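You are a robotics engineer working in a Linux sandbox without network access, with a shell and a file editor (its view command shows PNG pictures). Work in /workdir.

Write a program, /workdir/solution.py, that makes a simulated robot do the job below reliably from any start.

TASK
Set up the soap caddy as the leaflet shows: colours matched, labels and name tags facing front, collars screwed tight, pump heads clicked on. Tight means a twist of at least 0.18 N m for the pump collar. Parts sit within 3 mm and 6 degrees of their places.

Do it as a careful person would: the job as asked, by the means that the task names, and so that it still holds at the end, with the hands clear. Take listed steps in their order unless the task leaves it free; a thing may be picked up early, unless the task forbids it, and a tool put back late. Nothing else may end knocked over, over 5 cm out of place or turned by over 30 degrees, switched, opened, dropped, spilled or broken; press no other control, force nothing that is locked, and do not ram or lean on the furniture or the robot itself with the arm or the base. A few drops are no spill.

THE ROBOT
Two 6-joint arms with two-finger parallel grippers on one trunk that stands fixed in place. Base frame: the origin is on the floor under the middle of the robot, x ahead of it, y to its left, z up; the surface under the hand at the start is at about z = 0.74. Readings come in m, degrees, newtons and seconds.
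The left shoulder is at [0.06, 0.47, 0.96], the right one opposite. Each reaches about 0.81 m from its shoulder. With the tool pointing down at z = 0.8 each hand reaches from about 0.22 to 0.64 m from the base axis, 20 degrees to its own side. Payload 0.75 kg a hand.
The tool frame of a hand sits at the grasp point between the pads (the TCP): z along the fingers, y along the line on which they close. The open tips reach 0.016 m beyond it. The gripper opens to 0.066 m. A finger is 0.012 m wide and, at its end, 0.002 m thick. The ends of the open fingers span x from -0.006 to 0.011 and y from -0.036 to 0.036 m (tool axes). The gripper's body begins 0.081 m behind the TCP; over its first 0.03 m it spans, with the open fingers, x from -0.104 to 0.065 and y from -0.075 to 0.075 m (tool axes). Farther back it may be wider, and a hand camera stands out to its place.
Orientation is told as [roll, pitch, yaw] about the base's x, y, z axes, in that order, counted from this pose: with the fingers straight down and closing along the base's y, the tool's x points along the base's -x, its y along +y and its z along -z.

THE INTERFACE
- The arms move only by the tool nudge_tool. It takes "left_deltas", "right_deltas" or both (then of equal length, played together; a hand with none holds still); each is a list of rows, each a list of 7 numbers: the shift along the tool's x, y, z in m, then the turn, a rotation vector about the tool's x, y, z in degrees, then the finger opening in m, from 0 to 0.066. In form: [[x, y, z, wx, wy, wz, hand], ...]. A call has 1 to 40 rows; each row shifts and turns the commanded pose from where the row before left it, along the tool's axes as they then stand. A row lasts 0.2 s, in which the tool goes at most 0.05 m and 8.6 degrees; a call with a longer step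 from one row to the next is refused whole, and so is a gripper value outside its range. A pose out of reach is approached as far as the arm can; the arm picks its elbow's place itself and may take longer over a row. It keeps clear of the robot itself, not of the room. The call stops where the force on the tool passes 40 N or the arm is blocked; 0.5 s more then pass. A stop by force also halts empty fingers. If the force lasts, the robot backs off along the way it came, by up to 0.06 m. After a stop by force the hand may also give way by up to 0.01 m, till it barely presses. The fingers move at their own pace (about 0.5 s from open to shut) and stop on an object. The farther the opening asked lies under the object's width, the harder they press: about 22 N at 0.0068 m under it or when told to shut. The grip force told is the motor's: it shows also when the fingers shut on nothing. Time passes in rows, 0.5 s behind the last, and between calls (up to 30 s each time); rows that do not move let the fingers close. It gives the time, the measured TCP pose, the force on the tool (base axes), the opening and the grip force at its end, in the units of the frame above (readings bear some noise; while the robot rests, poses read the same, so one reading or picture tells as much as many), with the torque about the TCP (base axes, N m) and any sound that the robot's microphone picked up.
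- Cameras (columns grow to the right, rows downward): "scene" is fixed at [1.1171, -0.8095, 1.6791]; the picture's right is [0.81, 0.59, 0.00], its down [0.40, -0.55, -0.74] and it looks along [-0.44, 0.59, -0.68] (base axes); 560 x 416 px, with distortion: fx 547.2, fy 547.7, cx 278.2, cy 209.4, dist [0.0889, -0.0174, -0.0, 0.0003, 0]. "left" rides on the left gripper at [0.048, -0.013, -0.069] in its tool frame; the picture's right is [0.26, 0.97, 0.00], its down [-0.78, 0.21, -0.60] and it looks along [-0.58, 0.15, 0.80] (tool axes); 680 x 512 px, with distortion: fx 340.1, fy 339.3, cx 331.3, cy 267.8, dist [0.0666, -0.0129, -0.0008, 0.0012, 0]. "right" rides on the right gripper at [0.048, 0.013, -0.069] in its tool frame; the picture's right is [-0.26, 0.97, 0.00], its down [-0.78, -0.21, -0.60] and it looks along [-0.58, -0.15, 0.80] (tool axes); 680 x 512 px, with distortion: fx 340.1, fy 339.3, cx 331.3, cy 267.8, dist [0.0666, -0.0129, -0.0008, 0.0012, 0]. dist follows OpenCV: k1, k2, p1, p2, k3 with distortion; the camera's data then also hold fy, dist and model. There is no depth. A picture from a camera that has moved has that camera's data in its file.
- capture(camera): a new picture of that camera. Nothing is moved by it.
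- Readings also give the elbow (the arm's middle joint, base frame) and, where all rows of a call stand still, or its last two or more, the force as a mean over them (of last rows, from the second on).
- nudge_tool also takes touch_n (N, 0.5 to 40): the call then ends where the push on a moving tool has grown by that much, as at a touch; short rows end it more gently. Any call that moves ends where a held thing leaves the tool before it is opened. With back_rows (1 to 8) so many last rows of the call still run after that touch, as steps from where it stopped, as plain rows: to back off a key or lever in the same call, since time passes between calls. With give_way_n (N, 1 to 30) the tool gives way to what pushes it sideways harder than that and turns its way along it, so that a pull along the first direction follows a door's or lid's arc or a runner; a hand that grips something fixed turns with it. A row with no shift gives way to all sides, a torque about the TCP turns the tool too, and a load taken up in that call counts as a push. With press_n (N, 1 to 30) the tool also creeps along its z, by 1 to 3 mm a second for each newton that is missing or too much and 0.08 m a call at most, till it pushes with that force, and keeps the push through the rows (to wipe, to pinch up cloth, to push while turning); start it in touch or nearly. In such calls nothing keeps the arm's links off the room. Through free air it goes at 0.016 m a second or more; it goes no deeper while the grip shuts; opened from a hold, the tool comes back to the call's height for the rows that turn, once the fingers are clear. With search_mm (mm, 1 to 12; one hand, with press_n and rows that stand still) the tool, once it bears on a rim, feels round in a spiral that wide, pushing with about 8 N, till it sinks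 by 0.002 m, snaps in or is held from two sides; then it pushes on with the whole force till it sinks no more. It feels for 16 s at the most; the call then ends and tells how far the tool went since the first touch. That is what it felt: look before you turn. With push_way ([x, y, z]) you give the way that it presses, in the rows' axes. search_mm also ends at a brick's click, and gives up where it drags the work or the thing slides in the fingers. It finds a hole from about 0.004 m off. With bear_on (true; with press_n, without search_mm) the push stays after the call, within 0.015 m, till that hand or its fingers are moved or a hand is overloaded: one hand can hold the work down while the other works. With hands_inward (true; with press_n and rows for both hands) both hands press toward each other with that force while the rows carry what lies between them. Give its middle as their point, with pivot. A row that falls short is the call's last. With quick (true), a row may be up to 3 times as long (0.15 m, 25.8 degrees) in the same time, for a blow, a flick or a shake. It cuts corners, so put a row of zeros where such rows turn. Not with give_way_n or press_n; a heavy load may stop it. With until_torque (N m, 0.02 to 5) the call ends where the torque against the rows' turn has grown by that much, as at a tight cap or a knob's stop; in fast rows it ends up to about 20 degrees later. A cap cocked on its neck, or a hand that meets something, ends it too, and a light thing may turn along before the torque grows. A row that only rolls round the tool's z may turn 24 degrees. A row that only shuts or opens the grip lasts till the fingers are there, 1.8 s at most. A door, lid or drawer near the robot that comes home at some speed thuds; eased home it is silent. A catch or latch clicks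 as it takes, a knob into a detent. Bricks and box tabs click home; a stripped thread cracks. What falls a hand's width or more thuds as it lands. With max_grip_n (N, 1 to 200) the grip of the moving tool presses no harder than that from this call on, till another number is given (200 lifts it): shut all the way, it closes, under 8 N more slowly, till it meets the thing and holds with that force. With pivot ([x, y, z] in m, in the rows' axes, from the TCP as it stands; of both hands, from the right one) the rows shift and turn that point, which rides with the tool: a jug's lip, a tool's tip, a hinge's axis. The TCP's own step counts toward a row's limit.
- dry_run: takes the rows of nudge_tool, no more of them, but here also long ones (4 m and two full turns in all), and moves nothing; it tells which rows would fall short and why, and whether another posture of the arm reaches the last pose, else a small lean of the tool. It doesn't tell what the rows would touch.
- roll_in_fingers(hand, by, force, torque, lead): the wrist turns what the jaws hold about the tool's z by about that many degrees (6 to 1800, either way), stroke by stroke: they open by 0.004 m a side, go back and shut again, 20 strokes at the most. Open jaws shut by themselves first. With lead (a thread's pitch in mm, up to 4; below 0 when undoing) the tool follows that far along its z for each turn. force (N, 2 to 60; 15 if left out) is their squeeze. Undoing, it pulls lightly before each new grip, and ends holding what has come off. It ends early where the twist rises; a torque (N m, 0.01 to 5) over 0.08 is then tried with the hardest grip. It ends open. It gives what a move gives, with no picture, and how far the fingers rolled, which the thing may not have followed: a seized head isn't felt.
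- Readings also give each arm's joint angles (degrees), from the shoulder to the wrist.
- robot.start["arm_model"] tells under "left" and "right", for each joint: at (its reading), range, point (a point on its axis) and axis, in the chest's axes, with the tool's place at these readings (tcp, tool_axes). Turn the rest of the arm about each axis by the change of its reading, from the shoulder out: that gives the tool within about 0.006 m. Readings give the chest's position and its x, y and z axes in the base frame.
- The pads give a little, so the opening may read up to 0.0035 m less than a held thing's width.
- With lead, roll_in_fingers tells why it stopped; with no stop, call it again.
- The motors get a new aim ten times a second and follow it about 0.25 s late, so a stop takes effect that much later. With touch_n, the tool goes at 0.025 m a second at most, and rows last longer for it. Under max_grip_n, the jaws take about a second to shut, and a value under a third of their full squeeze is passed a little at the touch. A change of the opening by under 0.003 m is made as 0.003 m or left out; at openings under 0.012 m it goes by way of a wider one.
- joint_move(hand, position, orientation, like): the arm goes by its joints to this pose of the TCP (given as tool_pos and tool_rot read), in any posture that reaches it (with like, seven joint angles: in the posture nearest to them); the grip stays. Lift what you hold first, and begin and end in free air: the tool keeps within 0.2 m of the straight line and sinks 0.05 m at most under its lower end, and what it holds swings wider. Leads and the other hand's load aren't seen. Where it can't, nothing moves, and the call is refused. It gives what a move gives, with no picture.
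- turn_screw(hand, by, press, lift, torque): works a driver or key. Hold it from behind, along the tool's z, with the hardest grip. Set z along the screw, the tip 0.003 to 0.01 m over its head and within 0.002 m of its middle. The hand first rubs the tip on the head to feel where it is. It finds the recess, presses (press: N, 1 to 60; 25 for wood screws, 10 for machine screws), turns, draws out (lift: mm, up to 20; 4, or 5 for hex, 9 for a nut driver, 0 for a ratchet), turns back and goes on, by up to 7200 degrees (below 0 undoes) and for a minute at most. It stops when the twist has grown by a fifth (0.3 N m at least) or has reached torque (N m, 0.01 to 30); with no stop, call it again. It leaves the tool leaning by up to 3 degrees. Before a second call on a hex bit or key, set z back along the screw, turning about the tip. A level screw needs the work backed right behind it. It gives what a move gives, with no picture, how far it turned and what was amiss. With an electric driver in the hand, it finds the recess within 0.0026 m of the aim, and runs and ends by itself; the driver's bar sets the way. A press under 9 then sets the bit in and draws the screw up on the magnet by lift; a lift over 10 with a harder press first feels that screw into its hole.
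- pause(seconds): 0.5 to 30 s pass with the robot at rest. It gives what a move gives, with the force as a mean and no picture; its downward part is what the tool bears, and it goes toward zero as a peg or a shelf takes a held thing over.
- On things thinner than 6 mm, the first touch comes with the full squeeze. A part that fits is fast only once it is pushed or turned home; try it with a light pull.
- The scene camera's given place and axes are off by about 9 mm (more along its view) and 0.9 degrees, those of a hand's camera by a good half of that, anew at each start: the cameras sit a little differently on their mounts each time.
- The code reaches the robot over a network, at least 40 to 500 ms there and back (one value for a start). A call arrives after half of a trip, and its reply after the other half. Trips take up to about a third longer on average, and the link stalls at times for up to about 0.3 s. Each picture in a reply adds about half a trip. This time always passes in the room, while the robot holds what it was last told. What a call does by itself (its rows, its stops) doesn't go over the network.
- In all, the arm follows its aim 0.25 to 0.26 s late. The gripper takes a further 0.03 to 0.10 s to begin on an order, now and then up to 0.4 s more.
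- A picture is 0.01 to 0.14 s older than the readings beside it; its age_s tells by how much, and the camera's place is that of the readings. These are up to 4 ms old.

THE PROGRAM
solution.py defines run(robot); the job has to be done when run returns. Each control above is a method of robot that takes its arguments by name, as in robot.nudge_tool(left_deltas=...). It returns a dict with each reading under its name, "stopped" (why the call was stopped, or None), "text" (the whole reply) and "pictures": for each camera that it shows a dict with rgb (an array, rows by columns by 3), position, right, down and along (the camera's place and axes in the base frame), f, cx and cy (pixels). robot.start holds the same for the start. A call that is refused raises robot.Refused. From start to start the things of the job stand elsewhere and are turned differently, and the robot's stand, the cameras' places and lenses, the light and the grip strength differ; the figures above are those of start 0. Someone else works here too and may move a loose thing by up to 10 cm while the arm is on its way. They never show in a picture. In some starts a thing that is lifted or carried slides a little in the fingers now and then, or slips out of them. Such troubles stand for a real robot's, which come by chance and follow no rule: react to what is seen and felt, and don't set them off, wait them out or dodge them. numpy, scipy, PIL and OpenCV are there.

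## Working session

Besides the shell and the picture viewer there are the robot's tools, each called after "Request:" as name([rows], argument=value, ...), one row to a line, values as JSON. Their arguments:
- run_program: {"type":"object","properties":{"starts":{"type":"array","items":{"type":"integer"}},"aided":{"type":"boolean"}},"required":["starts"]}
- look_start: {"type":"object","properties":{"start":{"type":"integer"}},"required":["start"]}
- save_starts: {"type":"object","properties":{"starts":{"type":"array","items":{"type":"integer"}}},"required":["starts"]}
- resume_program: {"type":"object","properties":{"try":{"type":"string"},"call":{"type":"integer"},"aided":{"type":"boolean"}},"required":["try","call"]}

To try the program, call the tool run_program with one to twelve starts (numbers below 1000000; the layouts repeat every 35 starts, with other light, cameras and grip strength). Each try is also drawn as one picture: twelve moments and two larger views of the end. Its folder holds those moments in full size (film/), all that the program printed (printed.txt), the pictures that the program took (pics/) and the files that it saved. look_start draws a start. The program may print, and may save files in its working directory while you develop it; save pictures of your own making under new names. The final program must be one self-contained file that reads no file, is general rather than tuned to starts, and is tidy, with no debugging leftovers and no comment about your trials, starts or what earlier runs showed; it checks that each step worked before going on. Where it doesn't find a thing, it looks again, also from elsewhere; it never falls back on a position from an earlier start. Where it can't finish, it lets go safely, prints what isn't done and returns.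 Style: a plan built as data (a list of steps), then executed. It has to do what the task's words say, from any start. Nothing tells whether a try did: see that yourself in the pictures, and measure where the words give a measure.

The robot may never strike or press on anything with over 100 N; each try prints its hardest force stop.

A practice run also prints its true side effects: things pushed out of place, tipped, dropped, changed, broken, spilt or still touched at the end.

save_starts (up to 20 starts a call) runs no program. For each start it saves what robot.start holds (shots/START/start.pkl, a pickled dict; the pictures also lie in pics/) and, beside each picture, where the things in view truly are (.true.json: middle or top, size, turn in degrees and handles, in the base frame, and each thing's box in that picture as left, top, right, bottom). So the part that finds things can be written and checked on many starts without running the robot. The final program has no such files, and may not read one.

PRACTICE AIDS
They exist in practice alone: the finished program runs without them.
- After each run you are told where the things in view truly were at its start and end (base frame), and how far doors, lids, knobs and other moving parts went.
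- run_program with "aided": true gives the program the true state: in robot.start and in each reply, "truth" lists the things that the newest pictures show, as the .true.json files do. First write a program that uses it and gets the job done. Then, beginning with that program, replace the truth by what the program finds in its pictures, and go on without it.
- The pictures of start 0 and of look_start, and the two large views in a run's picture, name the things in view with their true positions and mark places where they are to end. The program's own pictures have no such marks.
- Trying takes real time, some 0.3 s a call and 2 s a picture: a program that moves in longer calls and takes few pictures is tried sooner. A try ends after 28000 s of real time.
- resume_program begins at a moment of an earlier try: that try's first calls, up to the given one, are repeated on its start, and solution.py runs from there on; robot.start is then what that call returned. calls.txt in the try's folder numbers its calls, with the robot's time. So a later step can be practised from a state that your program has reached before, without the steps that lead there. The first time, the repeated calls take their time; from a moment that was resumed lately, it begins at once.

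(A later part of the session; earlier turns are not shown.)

Request:
run_program(starts=[8,7], aided=true)

```text
start 8: the program ran to its end; ended at 2748 s after 1178 calls; force stops 0; side effects: none; picture: runs/047_start8/film.png
truly, at the start (base frame, m): square pump bottle middle [0.531, -0.251, 0.803], turned 98.0 degrees; name tag middle [0.626, -0.165, 0.762], turned 90.0 degrees; dip tube pump middle [0.505, 0.257, 0.819], turned 90.0 degrees; lock clip middle [0.709, -0.334, 0.75], turned 90.0 degrees; square pump bottle middle [0.531, -0.166, 0.803], turned 84.0 degrees; name tag middle [0.627, -0.335, 0.762], turned 90.0 degrees; dip tube pump middle [0.505, 0.329, 0.819], turned 90.0 degrees; lock clip middle [0.709, -0.249, 0.75], turned 90.0 degrees; square pump bottle middle [0.532, -0.336, 0.803], turned 94.0 degrees; name tag middle [0.627, -0.25, 0.762], turned 90.0 degrees; dip tube pump middle [0.504, 0.401, 0.819], turned 90.0 degrees; lock clip middle [0.708, -0.164, 0.75], turned 90.0 degrees; pump collar middle [0.603, 0.245, 0.752], turned 90.0 degrees; press-on pump head middle [0.696, 0.249, 0.754], turned 105.0 degrees; pump collar middle [0.62, 0.35, 0.752], turned 63.0 degrees; press-on pump head middle [0.695, 0.328, 0.754], turned 80.0 degrees
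truly, at the end (base frame, m): square pump bottle middle [0.49, 0.094, 0.807], turned 76.0 degrees; name tag middle [0.533, 0.083, 0.778], turned 76.0 degrees; dip tube pump middle [0.49, 0.094, 0.827], turned -16.0 degrees; lock clip middle [0.709, -0.336, 0.75], turned 91.0 degrees; square pump bottle middle [0.507, 0.164, 0.807], turned 76.0 degrees; name tag middle [0.55, 0.153, 0.778], turned 76.0 degrees; dip tube pump middle [0.507, 0.164, 0.827], turned -36.0 degrees; lock clip middle [0.707, -0.251, 0.75], turned 91.0 degrees; square pump bottle middle [0.524, 0.234, 0.807], turned 76.0 degrees; name tag middle [0.567, 0.223, 0.778], turned 75.0 degrees; dip tube pump middle [0.523, 0.234, 0.827], turned -79.0 degrees; lock clip middle [0.543, -0.012, 0.746], turned 35.0 degrees; pump collar middle [0.49, 0.094, 0.864], turned -56.0 degrees; press-on pump head middle [0.698, 0.307, 0.754], turned 96.0 degrees; pump collar middle [0.507, 0.164, 0.864], turned -85.0 degrees; press-on pump head middle [0.71, 0.385, 0.754], turned 72.0 degrees
FAILED put the clip in its place at the purple station not found: purple clip

start 7: the program ran to its end; ended at 2355 s after 998 calls; force stops 0; side effects: none; picture: runs/047_start7/film.png
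truly, at the start (base frame, m): square pump bottle middle [0.429, -0.317, 0.803], turned 98.0 degrees; name tag middle [0.524, -0.232, 0.762], turned 90.0 degrees; dip tube pump middle [0.41, 0.191, 0.819], turned 90.0 degrees; lock clip middle [0.605, -0.403, 0.75], turned 90.0 degrees; square pump bottle middle [0.429, -0.232, 0.803], turned 84.0 degrees; name tag middle [0.523, -0.402, 0.762], turned 90.0 degrees; dip tube pump middle [0.41, 0.263, 0.819], turned 90.0 degrees; lock clip middle [0.606, -0.318, 0.75], turned 90.0 degrees; square pump bottle middle [0.428, -0.402, 0.803], turned 94.0 degrees; name tag middle [0.524, -0.317, 0.762], turned 90.0 degrees; dip tube pump middle [0.411, 0.335, 0.819], turned 90.0 degrees; lock clip middle [0.606, -0.233, 0.75], turned 90.0 degrees; pump collar middle [0.507, 0.178, 0.752], turned 90.0 degrees; press-on pump head middle [0.6, 0.181, 0.754], turned 105.0 degrees; pump collar middle [0.507, 0.263, 0.752], turned 90.0 degrees; press-on pump head middle [0.601, 0.26, 0.754], turned 80.0 degrees
truly, at the end (base frame, m): square pump bottle middle [0.422, -0.112, 0.807], turned 89.0 degrees; name tag middle [0.468, -0.112, 0.778], turned 90.0 degrees; lock clip middle [0.429, -0.112, 0.878], turned 90.0 degrees; square pump bottle middle [0.423, -0.039, 0.807], turned 90.0 degrees; name tag middle [0.468, -0.04, 0.778], turned 89.0 degrees; lock clip middle [0.43, -0.039, 0.878], turned 93.0 degrees; square pump bottle middle [0.395, 0.081, 0.798], turned 10.0 degrees; name tag middle [0.469, 0.033, 0.778], turned 89.0 degrees; pump collar middle [0.422, -0.112, 0.864], turned 146.0 degrees; press-on pump head middle [0.436, -0.112, 0.896], turned 88.0 degrees; pump collar middle [0.423, -0.039, 0.864],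 turned -13.0 degrees; press-on pump head middle [0.437, -0.039, 0.896], turned 89.0 degrees; press-on pump head middle [0.379, 0.168, 0.778], turned 10.0 degrees; yellow pyjama top middle [0.526, -0.554, 0.775], its own corners (two of the hem, then the upper outer ends) [[0.599, -0.556, 0.742], [0.54, -0.557, 0.741], [0.486, -0.465, 0.744], [0.59, -0.617, 0.741]], the middle of its top edge [0.428, -0.534, 0.742], 19% lying open; pump bottle tray middle [0.518, -0.318, 0.748], turned 90.0 degrees; pump parts tray middle [0.521, 0.263, 0.799], turned 90.0 degrees
FAILED put the head in its place at the purple station not found: purple clip, head, collar
```

```bash
cd /workdir && cat > tmp/sm.sh <<'E'
#!/bin/bash
# sm.sh RUN : summary
grep -aE "^(STEP|==|TROUBLE|FAILED|DONE)|seated|tightened|review|   drag|      ! " /workdir/runs/$1/log.txt | sed -E 's/ in its place at the//; s/ station//; s/\[ +/[/g; s/  +/ /g' | cut -c1-${2:-170}
E
chmod +x tmp/sm.sh; tmp/sm.sh 047_start8
```

```text
STEP 0 find the parts call 0 t 0.0 cpu 1
STEP 1 clear the way to the teal tag call 20 t 91.8 cpu 84
== orange bottle right lean 6 az 264 up w23.4 cost 0.03 [-170. -280. 0.] passes 0
STEP 2 clear the way to the orange tag call 41 t 134.9 cpu 86
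STEP 3 clear the way to the purple tag call 41 t 134.9 cpu 86
STEP 4 draw the caddy within reach for the tags call 41 t 134.9 cpu 86
 drag left [-10. 79. 34.] [-9.89 -19.85 0. ] [-73.52 -33.39 0. ] predicted [26.18 19.56 -0.13 0.01 -0.08 32.35]
 drag left [-10. 79. 34.] [10.69 -0. 0. ] [18.63 -3.57 0. ] predicted [27.87 8.86 -0.16 0.02 -0.02 20.75]
 drag left [-10. 65. 34.] [15.01 -6.26 0. ] [11.83 -5.16 0. ] predicted [32.02 8.86 -0.18 0. -0.06 19.15]
 drag left [-10. 79. 34.] [-10.69 4.24 0. ] [-4.98 7.45 0. ] predicted [33.42 15.95 -0.33 -0.1 -0.08 21.65]
 drag left [-10. 72. 34.] [-0. 11.24 0. ] [-1.17 13.69 0. ] predicted [26.73 23.21 -0.44 -0.13 -0.11 19.61]
 drag left [-10. 72. 34.] [-12.58 13.67 0. ] [-8.76 5.59 0. ] predicted [22.24 24.31 -0.48 -0.12 -0.17 23.59]
 drag left [-10. 79. 34.] [-12.49 0. 0. ] [-12.47 4.18 0. ] predicted [13.37 23.71 -0.51 -0.14 -0.1 26.56]
TROUBLE draw the caddy within reach for the tags : the caddy does not come to where it is needed 118
 drag left [-10. 65. 34.] [-13.1 -5.76 0. ] [-4.99 -7.77 0. ] predicted [18.9 14.93 -0.5 -0.11 -0.04 28.9 ]
 drag left [-10. 65. 34.] [-0. -6.26 0. ] [-1.3 -13.61 0. ] predicted [22.75 3.95 -0.45 -0.09 -0.03 26.85]
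 drag right [-10. -65. 34.] [-10.38 6.46 0. ] [-48.07 26.19 0. ] predicted [-6.56 -0.21 -0.59 -0.06 -0.12 6.55]
 drag left [-10. 79. 34.] [9.89 -0. 0. ] [26.8 -6.33 0. ] predicted [3.29 -0.34 -0.62 0.01 -0.19 2.52]
 drag right [-10. -79. 34.] [-10.83 0. 0. ] [-14.19 4.07 0. ] predicted [-3.52 0.56 -0.58 0.09 -0.16 2.03]
 drag left [-10. 65. 34.] [13.1 -0. 0. ] [8.65 -2.5 0. ] predicted [-0.17 -0.43 -0.62 0.13 -0.26 0.12]
 drag left [-10. 65. 34.] [-10.69 0. 0. ] [-5.21 1.03 0. ] predicted [1.52 0.87 -0.81 -0.04 -0.36 1.01]
TROUBLE draw the caddy within reach for the tags : the caddy does not come to where it is needed 195
STEP 5 put the tag purple call 198 t 468.4 cpu 175
== purple tag right lean 30 az 272 down w4.2 cost 4.35 [-3.59 35.92 19.5 ] passes 3
 seated [-0.52 -0.05 -0. 0. -0.01 -0.06] truth-belief [-1.56 -1.46 1.13] 268 
STEP 6 put the tag orange call 268 t 624.0 cpu 184
 drag right [-10. -65. 34.] [-0. 3.41 0. ] [-4.55 73.8 0. ] predicted [6.35 -1.86 -1.27 0.09 -0.44 -7.88]
 drag left [-10. 79. 34.] [-12.16 -19.2 0. ] [-7.31 -7.1 0. ] predicted [-0.62 0.14 -1.25 0.08 -0.36 -0.04]
== orange tag right lean 12 az 270 up w4.2 cost 3.97 [-9.31 36.08 19.06] passes 3
 seated [-0.33 0.18 -0. -0. -0. -0.27] truth-belief [-0.45 -1.58 0.6 ] 362 
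STEP 7 put the tag teal call 362 t 814.8 cpu 195
== teal tag right lean 24 az 181 up w44.0 cost 5.11 [-10.6 -35.81 19.36] passes 2
 seated [-0.75 -0. 0. 0. -0.01 -0.22] truth-belief [0.65 -3.83 7.8 ] 414 
STEP 8 draw the caddy within reach for the rest call 414 t 931.0 cpu 204
STEP 9 put the bottle purple call 414 t 931.0 cpu 217
== purple bottle right lean 36 az 274 up w23.4 cost 3.54 [-56.13 -35.26 6.95] passes 0
 seated [0.38 0.66 -0.02 -0.05 0.01 0.12] truth-belief [0.05 -2.09 0.46] 452 
== purple bottle left lean 30 az 119 down w23.4 cost 0.51 [-52. 109.49 7.11] passes 0
 seated [0.43 -0.1 0.03 -0.01 0.01 -0.7 ] truth-belief [-0.15 -1.88 0.18] 480 
STEP 10 put the bottle orange call 480 t 1082.7 cpu 227
== orange bottle right lean 42 az 240 down w23.4 cost 1.21 [-53.66 37.21 7.16] passes 0
 seated [0.1 -0.31 -0.01 0.01 -0.02 0.16] truth-belief [0.43 -0.13 0.04] 506 
STEP 11 put the bottle teal call 506 t 1137.9 cpu 232
== teal bottle right lean 30 az 248 down w23.4 cost 0.51 [-55.42 -35.18 7.19] passes 0
 seated [0.26 0.26 0.01 0. 0.01 0.11] truth-belief [-0.91 -0.56 0.19] 531 
STEP 12 put the pump teal call 531 t 1179.7 cpu 236
== pump left lean 36 az 224 down w13.2 cost 0.85 [-54.96 -35.17 14.81] passes 0
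 seated [0.14 -0.36 -0.05 -0.12 -0.16 0. ] truth-belief [-0.31 -0.67 0.38] 555 
STEP 13 put the pump orange call 555 t 1227.9 cpu 240
== pump left lean 24 az 239 up w13.2 cost 0.44 [-53.62 37.23 15.18] passes 0
 seated [-0.29 0.11 0.08 -0.06 -0.14 0. ] truth-belief [-1.71 -0.88 0.28] 580 
STEP 14 put the pump purple call 580 t 1278.1 cpu 245
== pump left lean 12 az 269 up w13.2 cost 0.24 [-49.98 108.85 15.27] passes 0
 seated [-0.03 0.45 0.08 0.13 -0.07 -0. ] truth-belief [-3.2 -1.35 -0.11] 606 
STEP 15 put the collar teal call 606 t 1332.5 cpu 251
== collar left lean 30 az 75 down w31.0 cost 0.65 [-53.19 -35.67 123.28] passes 0
 seated [-0.58 0.28 0.01 0. 0. 0. ] truth-belief [-1.94 -1.35 0.63] 631 
STEP 16 screw the teal bottle's collar tight call 631 t 1384.8 cpu 256
 tightened True -9 [-0.04 0.1 -0.03 0.01 -0.03 0.07 -0.01 0.04 0.08 0.01 -0.01 -0.01 -0.05 -0.07 0.06 -0.05 -0.01 -0. -0.03 0.03 0.1 0.22 0.05 -0.03 0.24 0.35] [-0.53 -0.
STEP 17 put the collar orange call 712 t 1554.2 cpu 262
== collar left lean 18 az 105 up w31.0 cost 0.19 [-52.07 37.3 123.66] passes 0
 seated [-0.04 0.21 0.01 -0. 0.01 -0. ] truth-belief [-2.67 -0.84 0.31] 738 
STEP 18 screw the orange bottle's collar tight call 738 t 1610.8 cpu 267
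 tightened True -10 [0.03 -0.07 0.02 -0.02 -0.03 0.03 0.07 0.06 0.1 0.08 0.02 -0.01 0.01 -0. -0.02 -0.04 0.02 0.1 0.21 0.1 -0.05 0.17 0.33] [-0.23 -0.22 107.71 -0.01 0.1 
STEP 19 put the collar purple call 802 t 1774.5 cpu 275
== collar left lean 6 az 360 up w31.0 cost 0.03 [-49.25 108.23 124.11] passes 0
 seated [-0.07 0.46 0. -0.01 -0. 0. ] truth-belief [-5.45 -73.26 -8.06] 827 
STEP 20 screw the purple bottle's collar tight call 827 t 1817.0 cpu 280
 tightened True -8 [0.04 0.04 0.07 0.05 -0. 0.04 0.07 -0.01 0.05 -0.01 0.04 0.03 0.02 -0.01 0.05 0.1 0.16 0.24 0.11 0.01 0.28] [-0.15 -0.04 108.04 0.01 0.13 120. ] truth-
STEP 21 put the clip purple call 888 t 1968.8 cpu 285
== purple clip right lean 42 az 180 down w21.8 cost 6.14 [-52.64 -35.5 131.59] passes 0
 seated [-0.24 -0.59 0.01 -0. -0. -6.84] truth-belief [-3.29 -0.13 0.7 ] 912 
== purple clip left lean 36 az 172 down w21.8 cost 0.82 [-49.56 107.64 131.92] passes 0
TROUBLE put the clip purple : the purple clip is not where it was 935
 review purple clip
TROUBLE put the clip purple : not found: purple clip 1017
 review teal tag
TROUBLE put the clip purple : not found: purple clip 1098
 review orange tag
TROUBLE put the clip purple : not found: purple clip 1178
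FAILED put the clip purple not found: purple clip
```

```bash
cd /workdir && awk '/^STEP 21/,/review teal/' runs/047_start8/log.txt | grep -av "   hit" | sed -E 's/\[ +/[/g; s/  +/ /g' | cut -c1-260 | head -50; sed -n '912,937p' runs/047_start8/calls.txt | cut -c1-200
```

```text
STEP 21 put the clip in its place at the purple station call 888 t 1968.8 cpu 285
== purple clip right lean 42 az 180 down w21.8 cost 6.14 [-52.64 -35.5 131.59] passes 0
 look 246 sighted tool [-1.65 1.78 0.15 0.35 0.34 -0.2 ] r 0.1s
 look 247 sighted tool [-0.51 0.38 0.08 0.12 0.12 -0.1 ] r 0.1s
 look 248 grasp tool [-0.33 0.25 0.17 0.02 0.03 -0.02] r 0.1s
 look 249 held [0.67, 0.65, 0.62] [-1.44 0.04 -0.72 -0.28 0.89 -0.44]
 look 250 held [0.7, 0.67, 0.69] [-1.78 0.01 -0.43 -0.18 1.63 -0.31]
 look 251 line_up tool [-0.19 0.45 0.52 0.1 0.03 -0.02] r orange clip:0.49 0.2s
 own [26.83 -0.19 -5.64 -0.51 0.26 0.08] [-1.78 0.01 -0.44 -0.18 1.64 -0.31] truth-belief [-2.71 -1.1 0.22]
 look 252 line_up tool [-0.4 -0.5 0.33 0.02 -0.14 -0.1 ] l caddy:0.71 teal tag:0.26 purple clip:1.00 0.5s
 obs [26.45 -0.16 -5.57 -0.47 -0.31 0.07] [-1.55 0. -0.74 -0.14 1.1 -0.21] truth-belief [-2.21 -1.16 0.1 ]
 slid [-4.54 -1.16 1.69 -0.31 0.12 0.13] t=2002.3 F=[6.3 8.9 -1. ] M=[-0.14 0.07 -0.06] w=20.8/32.6
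 look 253 held [0.62, 0.76, 0.71] [-1.4 -0. -2.22 -0.14 8.37 -0.08]
 home [-2.19 -0.79 2.42 0. 7.55 0.4 ] t=2003.8 F=[-2.9 -4.4 0.4] M=[-0.05 0.04 -0.04] w=20.8/32.9
 look 254 sighted tool [0.08 0.39 -0.37 0.15 -0.08 -0.08] r teal bottle:0.26 0.4s
 seated [-0.24 -0.59 0.01 -0. -0. -6.84] truth-belief [-3.29 -0.13 0.7 ] 912 
== purple clip left lean 36 az 172 down w21.8 cost 0.82 [-49.56 107.64 131.92] passes 0
 look 255 sighted tool [0.18 -0.27 -1.16 0.06 -0.06 -0.07] l caddy:1.00 teal bottle:0.45 0.3s
 look 256 sighted tool [0.02 -0.02 0.36 0.04 -0.03 -0.04] l caddy:0.74 0.4s
 look 257 grasp tool [0. 0.05 -0.26 0.03 0. -0.01] l caddy:0.47 0.3s
 look 258 held [0.69, 0.74, 0.73] [-2.31 0.09 -1.19 -0.51 1.5 0.09]
 look 259 held [0.68, 0.62, 0.61] [-3.02 0.11 -1.58 -0.04 -0.12 0.03]
 look 260 line_up tool [-0.06 -0.47 0.41 -0.1 -0. -0.04] l tray:0.04 pump:0.00 pump:0.25 caddy:0.03 teal bottle:0.03 orange bottle:0.04 purple bottle:0.03 purple tag:0.10 purple clip:0.68 head:0.09 collar:0.15 collar:0.11 0.6s
 own [-2.53 -51.23 16.2 -2.73 -1.67 -5.71] [-2.98 0.09 -1.6 0.23 -0.41 -0.01] truth-belief [-2.69 -2.24 -0.27]
 slid [-26.72 -37.11 15.25 -1.88 -1.07 -4.2 ] t=2049.0 F=[1.7 -19. 8.2] M=[-0.31 0. -0.11] w=20.8/33.5
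 look 261 held [0.68, 0.62, 0.64] [-3.08 0.09 -1.5 0.35 -0.56 -0.03]
 home [-22.81 -39.15 15.06 -1.98 -1.39 -4.66] t=2050.6 F=[-9.5 -5.3 18.4] M=[-0.35 0.1 -0.1 ] w=20.8/33.1
 look 262 sighted tool [0.05 0.24 0.01 0.07 -0.01 0.03] l tray:0.17 rack:0.12 pump:0.02 pump:0.00 caddy:0.00 teal bottle:0.03 orange bottle:0.19 purple bottle:0.00 head:0.25 head:0.14 head:0.10 collar:0.17 collar:0.10 purple clip:0.00 0.6s
TROUBLE put the clip in its place at the purple station : the purple clip is not where it was 935
 review purple clip
 look 263 locate tool [0. 0. 0. 0. 0. 0.] l tray:0.06 leaflet:0.08 rack:0.32 pump:0.00 pump:0.00 caddy:0.14 orange bottle:0.10 purple bottle:0.03 orange tag:0.00 head:0.04 head:0.00 head:0.07 collar:0.26 collar:0.14 purple clip:0.07 0.5s
 look 264 locate tool [3.6 0.54 1.73 -0.12 -0.66 0.64] l tray:0.01 rack:0.15 pump:0.22 pump:0.22 caddy:0.06 teal bottle:0.00 orange bottle:0.13 purple bottle:0.17 teal tag:0.19 orange tag:0.00 purple tag:0.18 collar:0.19 collar:0.29 collar:0.08 purple clip:0.1
 look 265 locate tool [0. 0. 0. 0. 0. 0.] r tray:0.04 leaflet:0.00 rack:0.33 pump:0.00 pump:0.29 caddy:0.00 orange bottle:0.00 purple bottle:0.00 purple tag:0.00 head:0.06 head:0.00 head:0.01 collar:0.36 collar:0.17 purple clip:0.24 0.7s
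 look 266 survey tool [-0.23 -1.67 1.46 -0.65 0.17 0.12] l tray:0.01 tray:0.00 leaflet:0.58 rack:0.13 pump:0.11 pump:0.31 pump:0.18 caddy:0.06 teal bottle:0.02 orange bottle:0.30 purple bottle:0.19 teal tag:0.11 orange tag:0.01 purple tag:0.12 head:0.21 collar
 look 267 survey tool [-0.19 0.46 0.32 0.09 -0. -0.13] l tray:0.02 leaflet:0.68 rack:0.14 pump:0.24 caddy:0.05 teal bottle:0.04 orange bottle:0.04 purple bottle:0.10 teal tag:0.29 orange tag:0.00 purple tag:0.29 head:0.00 collar:0.14 collar:0.40 collar:0.14 0.
 look 268 survey tool [-0.05 -1.9 2.18 -0.85 0.34 0.26] l tray:0.01 leaflet:0.82 rack:0.23 pump:0.39 pump:0.15 caddy:0.04 teal bottle:0.00 orange bottle:0.10 purple bottle:0.11 teal tag:0.21 orange tag:0.01 purple tag:0.21 head:0.00 collar:0.29 collar:0.26 0.7
 look 272 survey tool [1.36 0.77 0.05 0.09 -0.22 0.34] l tray:0.01 leaflet:0.74 rack:0.24 pump:0.18 pump:0.14 caddy:0.12 teal bottle:0.02 orange bottle:0.15 purple bottle:0.26 teal tag:0.08 orange tag:0.03 purple tag:0.26 head:0.01 collar:0.40 collar:0.34 coll
 look 273 survey tool [0. 0. 0. 0. 0. 0.] l tray:0.06 leaflet:0.15 rack:0.22 pump:0.00 caddy:0.09 orange bottle:0.02 purple bottle:0.04 orange tag:0.00 head:0.04 head:0.00 head:0.06 collar:0.16 collar:0.13 0.4s
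 look 274 survey tool [-0.88 0.32 -0.16 0.08 0.12 -0.24] l tray:1.00 tray:0.03 leaflet:0.40 rack:0.19 pump:0.08 caddy:0.07 orange bottle:0.00 purple bottle:0.11 teal tag:0.01 orange tag:0.00 purple tag:0.02 head:0.23 collar:0.28 collar:0.21 0.5s
 look 278 survey tool [-0.67 -0.05 -0.23 0.02 0.12 -0.15] l tray:1.00 tray:0.00 rack:0.19 caddy:0.06 teal bottle:0.04 orange bottle:0.29 purple bottle:0.19 teal tag:0.11 orange tag:0.00 purple tag:0.13 head:0.15 collar:0.30 collar:0.14 collar:0.25 0.6s
 look 279 survey tool [-0.21 0.14 -0.23 0.1 -0.03 -0.1 ] l tray:1.00 tray:0.00 rack:0.15 caddy:0.05 teal bottle:0.10 orange bottle:0.26 purple bottle:0.20 teal tag:0.15 orange tag:0.00 purple tag:0.13 head:0.18 collar:0.42 collar:0.15 collar:0.15 0.4s
 look 280 survey tool [-0.01 0.08 -0.09 0.05 -0.04 -0.03] l tray:1.00 tray:0.00 rack:0.17 caddy:0.05 teal bottle:0.05 orange bottle:0.27 purple bottle:0.18 teal tag:0.13 orange tag:0.00 purple tag:0.15 head:0.12 collar:0.33 collar:0.13 collar:0.21 0.4s
 look 284 survey tool [2.06 0.31 0.97 -0.1 -0.43 0.45] l tray:0.01 leaflet:0.78 rack:0.28 caddy:0.09 orange bottle:0.25 purple bottle:0.18 orange tag:0.00 purple tag:0.28 head:0.00 head:0.00 head:0.06 0.4s
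 look 285 survey tool [0. 0. 0. 0. 0. 0.] l tray:0.09 rack:0.09 caddy:0.14 head:0.13 head:0.00 head:0.00 0.2s
 look 286 survey tool [0.57 0.53 -0.53 0.21 -0.1 0.13] l tray:0.03 leaflet:0.34 rack:0.17 caddy:0.11 purple bottle:0.11 head:0.00 head:0.00 head:0.15 0.3s
 look 290 survey tool [0. 0. 0. 0. 0. 0.] l tray:0.03 caddy:0.06 orange bottle:0.31 purple bottle:0.14 orange tag:0.01 purple tag:0.21 head:0.17 head:0.00 head:0.02 0.3s
 look 291 survey tool [0. 0. 0. 0. 0. 0.] l tray:0.02 caddy:0.02 head:0.12 head:0.01 0.1s
 look 292 survey tool [-1.19 -0.47 -0.4 -0. 0.16 -0.35] l tray:0.99 tray:0.08 caddy:0.04 teal bottle:0.07 orange bottle:0.12 teal tag:0.09 orange tag:0.00 head:0.00 head:0.05 0.3s
 look 296 survey tool [0.37 0.27 -0.55 0.01 0.17 -0.3 ] r tray:1.00 tray:0.05 leaflet:0.58 caddy:0.04 teal bottle:0.05 orange bottle:0.29 teal tag:0.00 orange tag:0.06 purple tag:0.18 head:0.01 head:0.12 collar:0.30 0.5s
 look 297 survey tool [0.56 0.06 -0.08 0.09 -0.07 -0.17] r tray:0.97 tray:0.00 leaflet:0.01 pump:0.00 caddy:0.02 teal bottle:0.04 orange bottle:0.00 teal tag:0.00 collar:0.00 0.3s
912 2009.3 s capture
913 2015.2 s nudge_tool
914 2023.4 s nudge_tool
915 2023.7 s capture
916 2025.7 s nudge_tool
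917 2026.0 s capture
918 2027.9 s nudge_tool
919 2028.1 s capture
920 2029.8 s nudge_tool
921 2031.5 s nudge_tool
922 2033.1 s nudge_tool
923 2033.3 s capture
924 2036.3 s nudge_tool
925 2036.5 s capture
926 2040.3 s nudge_tool
927 2040.5 s capture
928 2045.6 s nudge_tool
929 2049.0 s nudge_tool
930 2050.6 s nudge_tool
931 2050.8 s capture
932 2052.8 s joint_move
933 2054.0 s nudge_tool
934 2055.9 s nudge_tool
935 2056.2 s capture
936 2057.9 s joint_move
937 2059.2 s nudge_tool
```

```bash
cd /workdir && tmp/sm.sh 047_start7 130 | grep -v "^STEP" | tail -42;  awk '/^STEP 26/,/review/' runs/047_start7/log.txt | grep -av "   hit" | sed -E 's/\[ +/[/g; s/  +/ /g' | cut -c1-220 | head -50
```

```text
== teal bottle right lean 0 az 287 down w23.4 cost 0.01 [-46.92 -84.81 7.03] passes 0
 seated [0.21 0.25 -0.01 -0.01 0.02 0.21] truth-belief [-0.52 0.47 0.32] 200 
== pump left lean 42 az 60 down w13.2 cost 1.30 [-46.4 -84.53 14.68] passes 0
 seated [0.28 0.25 0.06 -0.28 -0.27 0. ] truth-belief [-0.33 0.36 0.44] 224 
== pump left lean 30 az 75 up w13.2 cost 0.63 [-46.87 -12.51 14.87] passes 0
 seated [-0.22 -0.17 0.13 0.06 -0.02 0. ] truth-belief [-0.53 0.09 0.41] 249 
== pump left lean 18 az 285 up w13.2 cost 0.31 [-46.9 58.83 15.08] passes 0
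 seated [0.14 -0.13 0.08 -0.03 -0. -0. ] truth-belief [-0.13 0.08 0.08] 273 
== collar left lean 36 az 60 down w31.0 cost 0.93 [-46.31 -85.26 123.15] passes 0
TROUBLE put the collar teal : the collar is not where it was 276
 review collar
== collar left lean 36 az 240 down w31.0 cost 0.92 [-45.19 -85.24 123.51] passes 0
 seated [-0.19 0.72 -0.01 0. 0. -0. ] truth-belief [0.01 0.22 0.4 ] 313 
 tightened True -9 [0.03 0.01 0.04 0.04 0.07 0.07 0.06 0.02 0.02 0.03 -0.01 0.07 0.03 0.03 0.03 0.03 0.11 0.12 -0.01 0.13 0.25 0.4
== collar left lean 24 az 15 up w31.0 cost 0.33 [-46.61 -12.48 123.7 ] passes 0
 seated [-0.12 -0.04 -0. 0. 0.01 0. ] truth-belief [-1.04 0.01 0.19] 403 
 tightened True -4 [0.02 -0.05 -0.01 0.02 0.04 0.05 0.02 0. 0.01 0.01 0.07 0.06 0.07 0.02 0.16 0.32] [0.15 -0.2 108.77 -0.07 0.02 
== collar left lean 6 az 345 up w31.0 cost 0.06 [-46.8 58.15 123.92] passes 0
 seated [0.38 0.24 0. -0.01 0. 0. ] truth-belief [-1.27 -70.79 -7.95] 485 
 tightened True -6 [0.05 0.05 0.02 0.04 0.03 0.07 0.02 0.06 0.05 0.03 0.06 0.07 0.03 0.03 0.05 0.05 0.07 0.21 0.36] [-0.09 -0.11 1
== purple clip right lean 36 az 180 down w21.8 cost 1.12 [-46.39 58.71 132.05] passes 0
 seated [-0.15 0.53 -0.02 0. 0. 1.56] truth-belief [-0.43 1.1 0.14] 574 
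== orange clip right lean 18 az 180 down w21.8 cost 0.19 [-46.15 -12.28 131.97] passes 0
 seated [0.22 0.05 -0.01 0. 0.01 3.7 ] truth-belief [-0.66 0.16 0.02] 599 
== teal clip right lean 0 az 351 down w21.8 cost 0.02 [-45.86 -85.21 131.85] passes 0
 seated [-0.15 0.72 -0.01 -0. 0. -0.53] truth-belief [-1.26 1.01 0.02] 623 
== head left lean 36 az 150 down w23.6 cost 1.81 [-46.27 -85.68 145.08] passes 0
 ! 1400.2 ['heard: snap']
 seated [0.11 0.42 0. -0.01 -0. -1.56] truth-belief [-1.01 1.17 0.54] 653 
== head left lean 24 az 125 down w23.6 cost 0.34 [-46.33 -13.42 145.23] passes 0
 ! 1441.0 ['heard: snap']
 seated [-0.24 0.49 -0.02 -0. 0. -0.7 ] truth-belief [0.53 0.41 0.19] 682 
== head left lean 12 az 135 down w23.6 cost 0.09 [-47.11 59.19 145.35] passes 0
 ! 1548.7 ['heard: snap']
TROUBLE put the head purple : the head is not where it was 756
 review purple clip
TROUBLE put the head purple : not found: purple clip 837
 review head
TROUBLE put the head purple : not found: purple clip, head 918
 review collar
TROUBLE put the head purple : not found: purple clip, head, collar 998
FAILED put the head purple not found: purple clip, head, collar
STEP 26 put the head in its place at the purple station call 682 t 1445.2 cpu 202
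== head left lean 12 az 135 down w23.6 cost 0.09 [-47.11 59.19 145.35] passes 0
 look 211 sighted tool [-0.32 0.43 -0.05 0.07 0.1 -0.01] l 0.1s
 look 212 sighted tool [-0.15 0.14 0.24 0.01 0.06 0.01] l 0.1s
 look 213 grasp tool [0.03 0.09 0.08 0.02 0.02 -0.02] l 0.1s
 look 214 held [0.66, 0.65, 0.77] [1.78 1.23 -1.55 -4.63 9.64 4.98]
 look 215 held [0.84, 0.83, 0.78] [1.76 1.19 -1.61 -4.43 9.56 5.28]
 look 216 line_up tool [-0.09 0.05 0.01 0.01 0.03 0.02] l caddy:0.72 orange bottle:0.16 head:0.87 0.7s
 own [-0.28 -0.53 20.4 0.22 0.28 -0.01] [1.74 1.22 -1.57 -4.5 9.5 5.16] truth-belief [0.33 -70.95 -20.28]
 look 217 line_up tool [0.1 0.64 0.21 0.08 -0.13 0.06] r caddy:0.84 head:0.69 0.4s
 obs [-0.2 -0.42 21.1 -0.2 -0.95 0.7 ] [1.49 1.29 -2.18 -5.19 8.28 4.7 ] truth-belief [0.48 -71.21 -21.27]
 reach [0.02 0.71 15.93 0.12 -0.02 -0.3 ]
 down [-0.22 -0.03 11.31 -0.01 0.33 0.09]
 press 3 [-0.01 0.55 9.3 -0.02 0.3 0.17] t=1481.0 F=[0.1 0. 6.4] M=[0.08 0.07 0. ] w=23.7/26.8 
 press 6 [0.05 0.73 5.41 0.09 0.29 0.4 ] t=1482.0 F=[0.1 0.4 9.7] M=[0.06 0.08 0.01] w=23.7/26.9 
 press 9 [0.72 1.27 3.29 0.15 0.39 0.16] t=1483.0 F=[1.3 -0.4 16.2] M=[0.14 -0.02 -0.02] w=22.5/26.8 
 press 12 [0.93 0.86 1.69 0.16 0.32 0.2 ] t=1484.1 F=[0.9 1.4 16.6] M=[0.01 -0.11 -0.02] w=22.4/27.3 
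 press 15 [0.66 0.92 1.23 0.33 0.27 0.2 ] t=1485.2 F=[2. 0.2 24.1] M=[0.01 -0.08 -0.01] w=22.1/26.7 
 press 18 [-0.74 1.03 -2.41 0.57 0.54 -0. ] t=1486.1 F=[2. 0.1 22.4] M=[0.31 -0.16 -0.02] w=22.1/26.9 
 press 20 [-0.8 1.66 -2.59 0.96 0.47 0.11] t=1487.1 F=[0. 1.7 24.7] M=[0.2 -0.2 0.03] w=21.8/26.9 
 look 218 held [0.27, 0.66, 0.59] [0.93 1.18 -7.79 -3.96 12.47 3.82]
 home [-0.84 2.88 3.53 2.83 4.48 0.31] t=1487.1 F=[0. 1.7 24.7] M=[0.2 -0.2 0.03] w=21.8/26.9
 look 219 held [0.71, 0.65, 0.63] [1.02 1.09 -7.94 -3.29 12.6 4.02]
 look 220 line_up tool [-0. -0.17 0.48 -0.06 -0.01 -0.01] l pump:0.29 caddy:0.80 orange bottle:0.20 purple bottle:0.00 purple clip:0.02 head:0.71 collar:0.28 1.1s
 own [1.13 -3.95 29.41 -1.15 -0.37 -0.5 ] [0.91 0.96 -7.8 -2.94 12.46 3.98] truth-belief [-0.63 -67.61 -29.47]
 look 221 line_up tool [-0.05 0.02 0.23 0.01 -0.01 0.03] r pump:0.40 caddy:0.90 purple bottle:0.02 purple clip:0.08 collar:0.15 head:0.63 0.7s
 obs [2.3 -4.91 29.75 -1.47 -1.12 -0.16] [-0.58 1.02 -7.45 -3.31 11.66 3.78] truth-belief [-2.62 -66.8 -29.95]
 reach [1.83 -4.13 29.54 -1.45 -1.23 -0.2 ]
 down [2.35 -4.47 29.28 -1.76 -1.98 -0.15]
 press 3 [-2.41 1.61 28.7 -0.29 -0.77 -0.36] t=1507.8 F=[0.3 -2.2 21.1] M=[0.06 -0.26 -0.05] w=21.7/27.3 
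 press 6 [-3.29 2.38 28.28 -0.08 -0.5 -0.54] t=1508.8 F=[-4.5 2.7 22.8] M=[0.13 -0.33 -0.05] w=21.7/26.6 
 look 222 held [0.72, 0.66, 0.62] [0.34 0.96 -7.22 -2.95 11.53 2.72]
 home [-3.75 2.92 28.06 -0.61 -0.13 0.35] t=1508.8 F=[-4.5 2.7 22.8] M=[0.13 -0.33 -0.05] w=21.7/26.6
 look 223 held [0.71, 0.65, 0.61] [0.47 0.85 -7.41 -2.59 11.63 2.49]
 look 224 line_up tool [0.05 -0.15 0.1 -0.05 -0.03 -0.01] l pump:0.19 caddy:0.75 orange bottle:0.23 purple bottle:0.04 purple clip:0.01 head:0.73 collar:0.19 1.1s
 own [1.02 -1.2 28.66 -0.94 -0.13 0.52] [0.44 0.78 -7.37 -2.46 11.66 2.36] truth-belief [-0.43 -70.59 -28.66]
 look 225 line_up tool [-0.06 0.25 0.1 0.07 0.01 -0.01] r pump:0.18 caddy:0.91 purple bottle:0.01 purple clip:0.06 collar:0.21 head:0.59 0.8s
 obs [1.75 -2.11 26.33 -0.76 0.13 0.26] [0.35 0.76 -4.77 -2.33 11.97 2.58] truth-belief [-1.2 -69.58 -26.27]
 reach [1.21 -1.69 26.33 -0.8 -0.89 -0.36]
 down [3.07 -3.07 26.37 -1.61 -1.33 0.12]
 press 3 [-1.99 2.91 25.58 -0.26 -0.37 -0.2 ] t=1527.6 F=[-0.9 -0.4 21.3] M=[0.07 -0.21 -0.09] w=21.7/26.8 
 press 6 [-2.86 3.31 25.38 -0.01 -0.14 -0.25] t=1528.6 F=[-4.2 4.8 22.3] M=[0.09 -0.26 -0.04] w=21.7/26.9 
 look 226 held [0.68, 0.66, 0.65] [0.15 0.61 -6.84 -1.51 12.11 3.07]
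 home [-3.25 3.78 27.69 -0.37 0.37 -0.96] t=1528.6 F=[-4.2 4.8 22.3] M=[0.09 -0.26 -0.04] w=21.7/26.9
 look 227 held [0.7, 0.64, 0.63] [0.42 0.6 -7.28 -1.3 11.97 3.06]
 look 228 line_up tool [-0.08 -0.13 0.11 -0.02 -0.02 -0.07] l pump:0.45 caddy:0.75 orange bottle:0.26 purple bottle:0.03 purple clip:0.07 head:0.67 collar:0.25 1.1s
 own [0.16 -0.06 28.35 -0.55 -0.35 -0.04] [0.43 0.54 -7.33 -1.18 11.92 2.98] truth-belief [0.54 -71.57 -28.39]
 look 229 line_up tool [-0.21 0.08 0.01 -0.02 -0. 0.06] r pump:0.23 caddy:0.88 purple bottle:0.01 purple clip:0.07 collar:0.11 head:0.73 0.8s
 obs [0.72 -0.8 26.1 -0.13 0.5 -0.64] [0.53 0.47 -4.91 -0.72 12.83 3.45] truth-belief [-0.18 -70.6 -25.94]
 reach [0.55 -0.75 25.97 -0.79 -0.78 -0.03]
```

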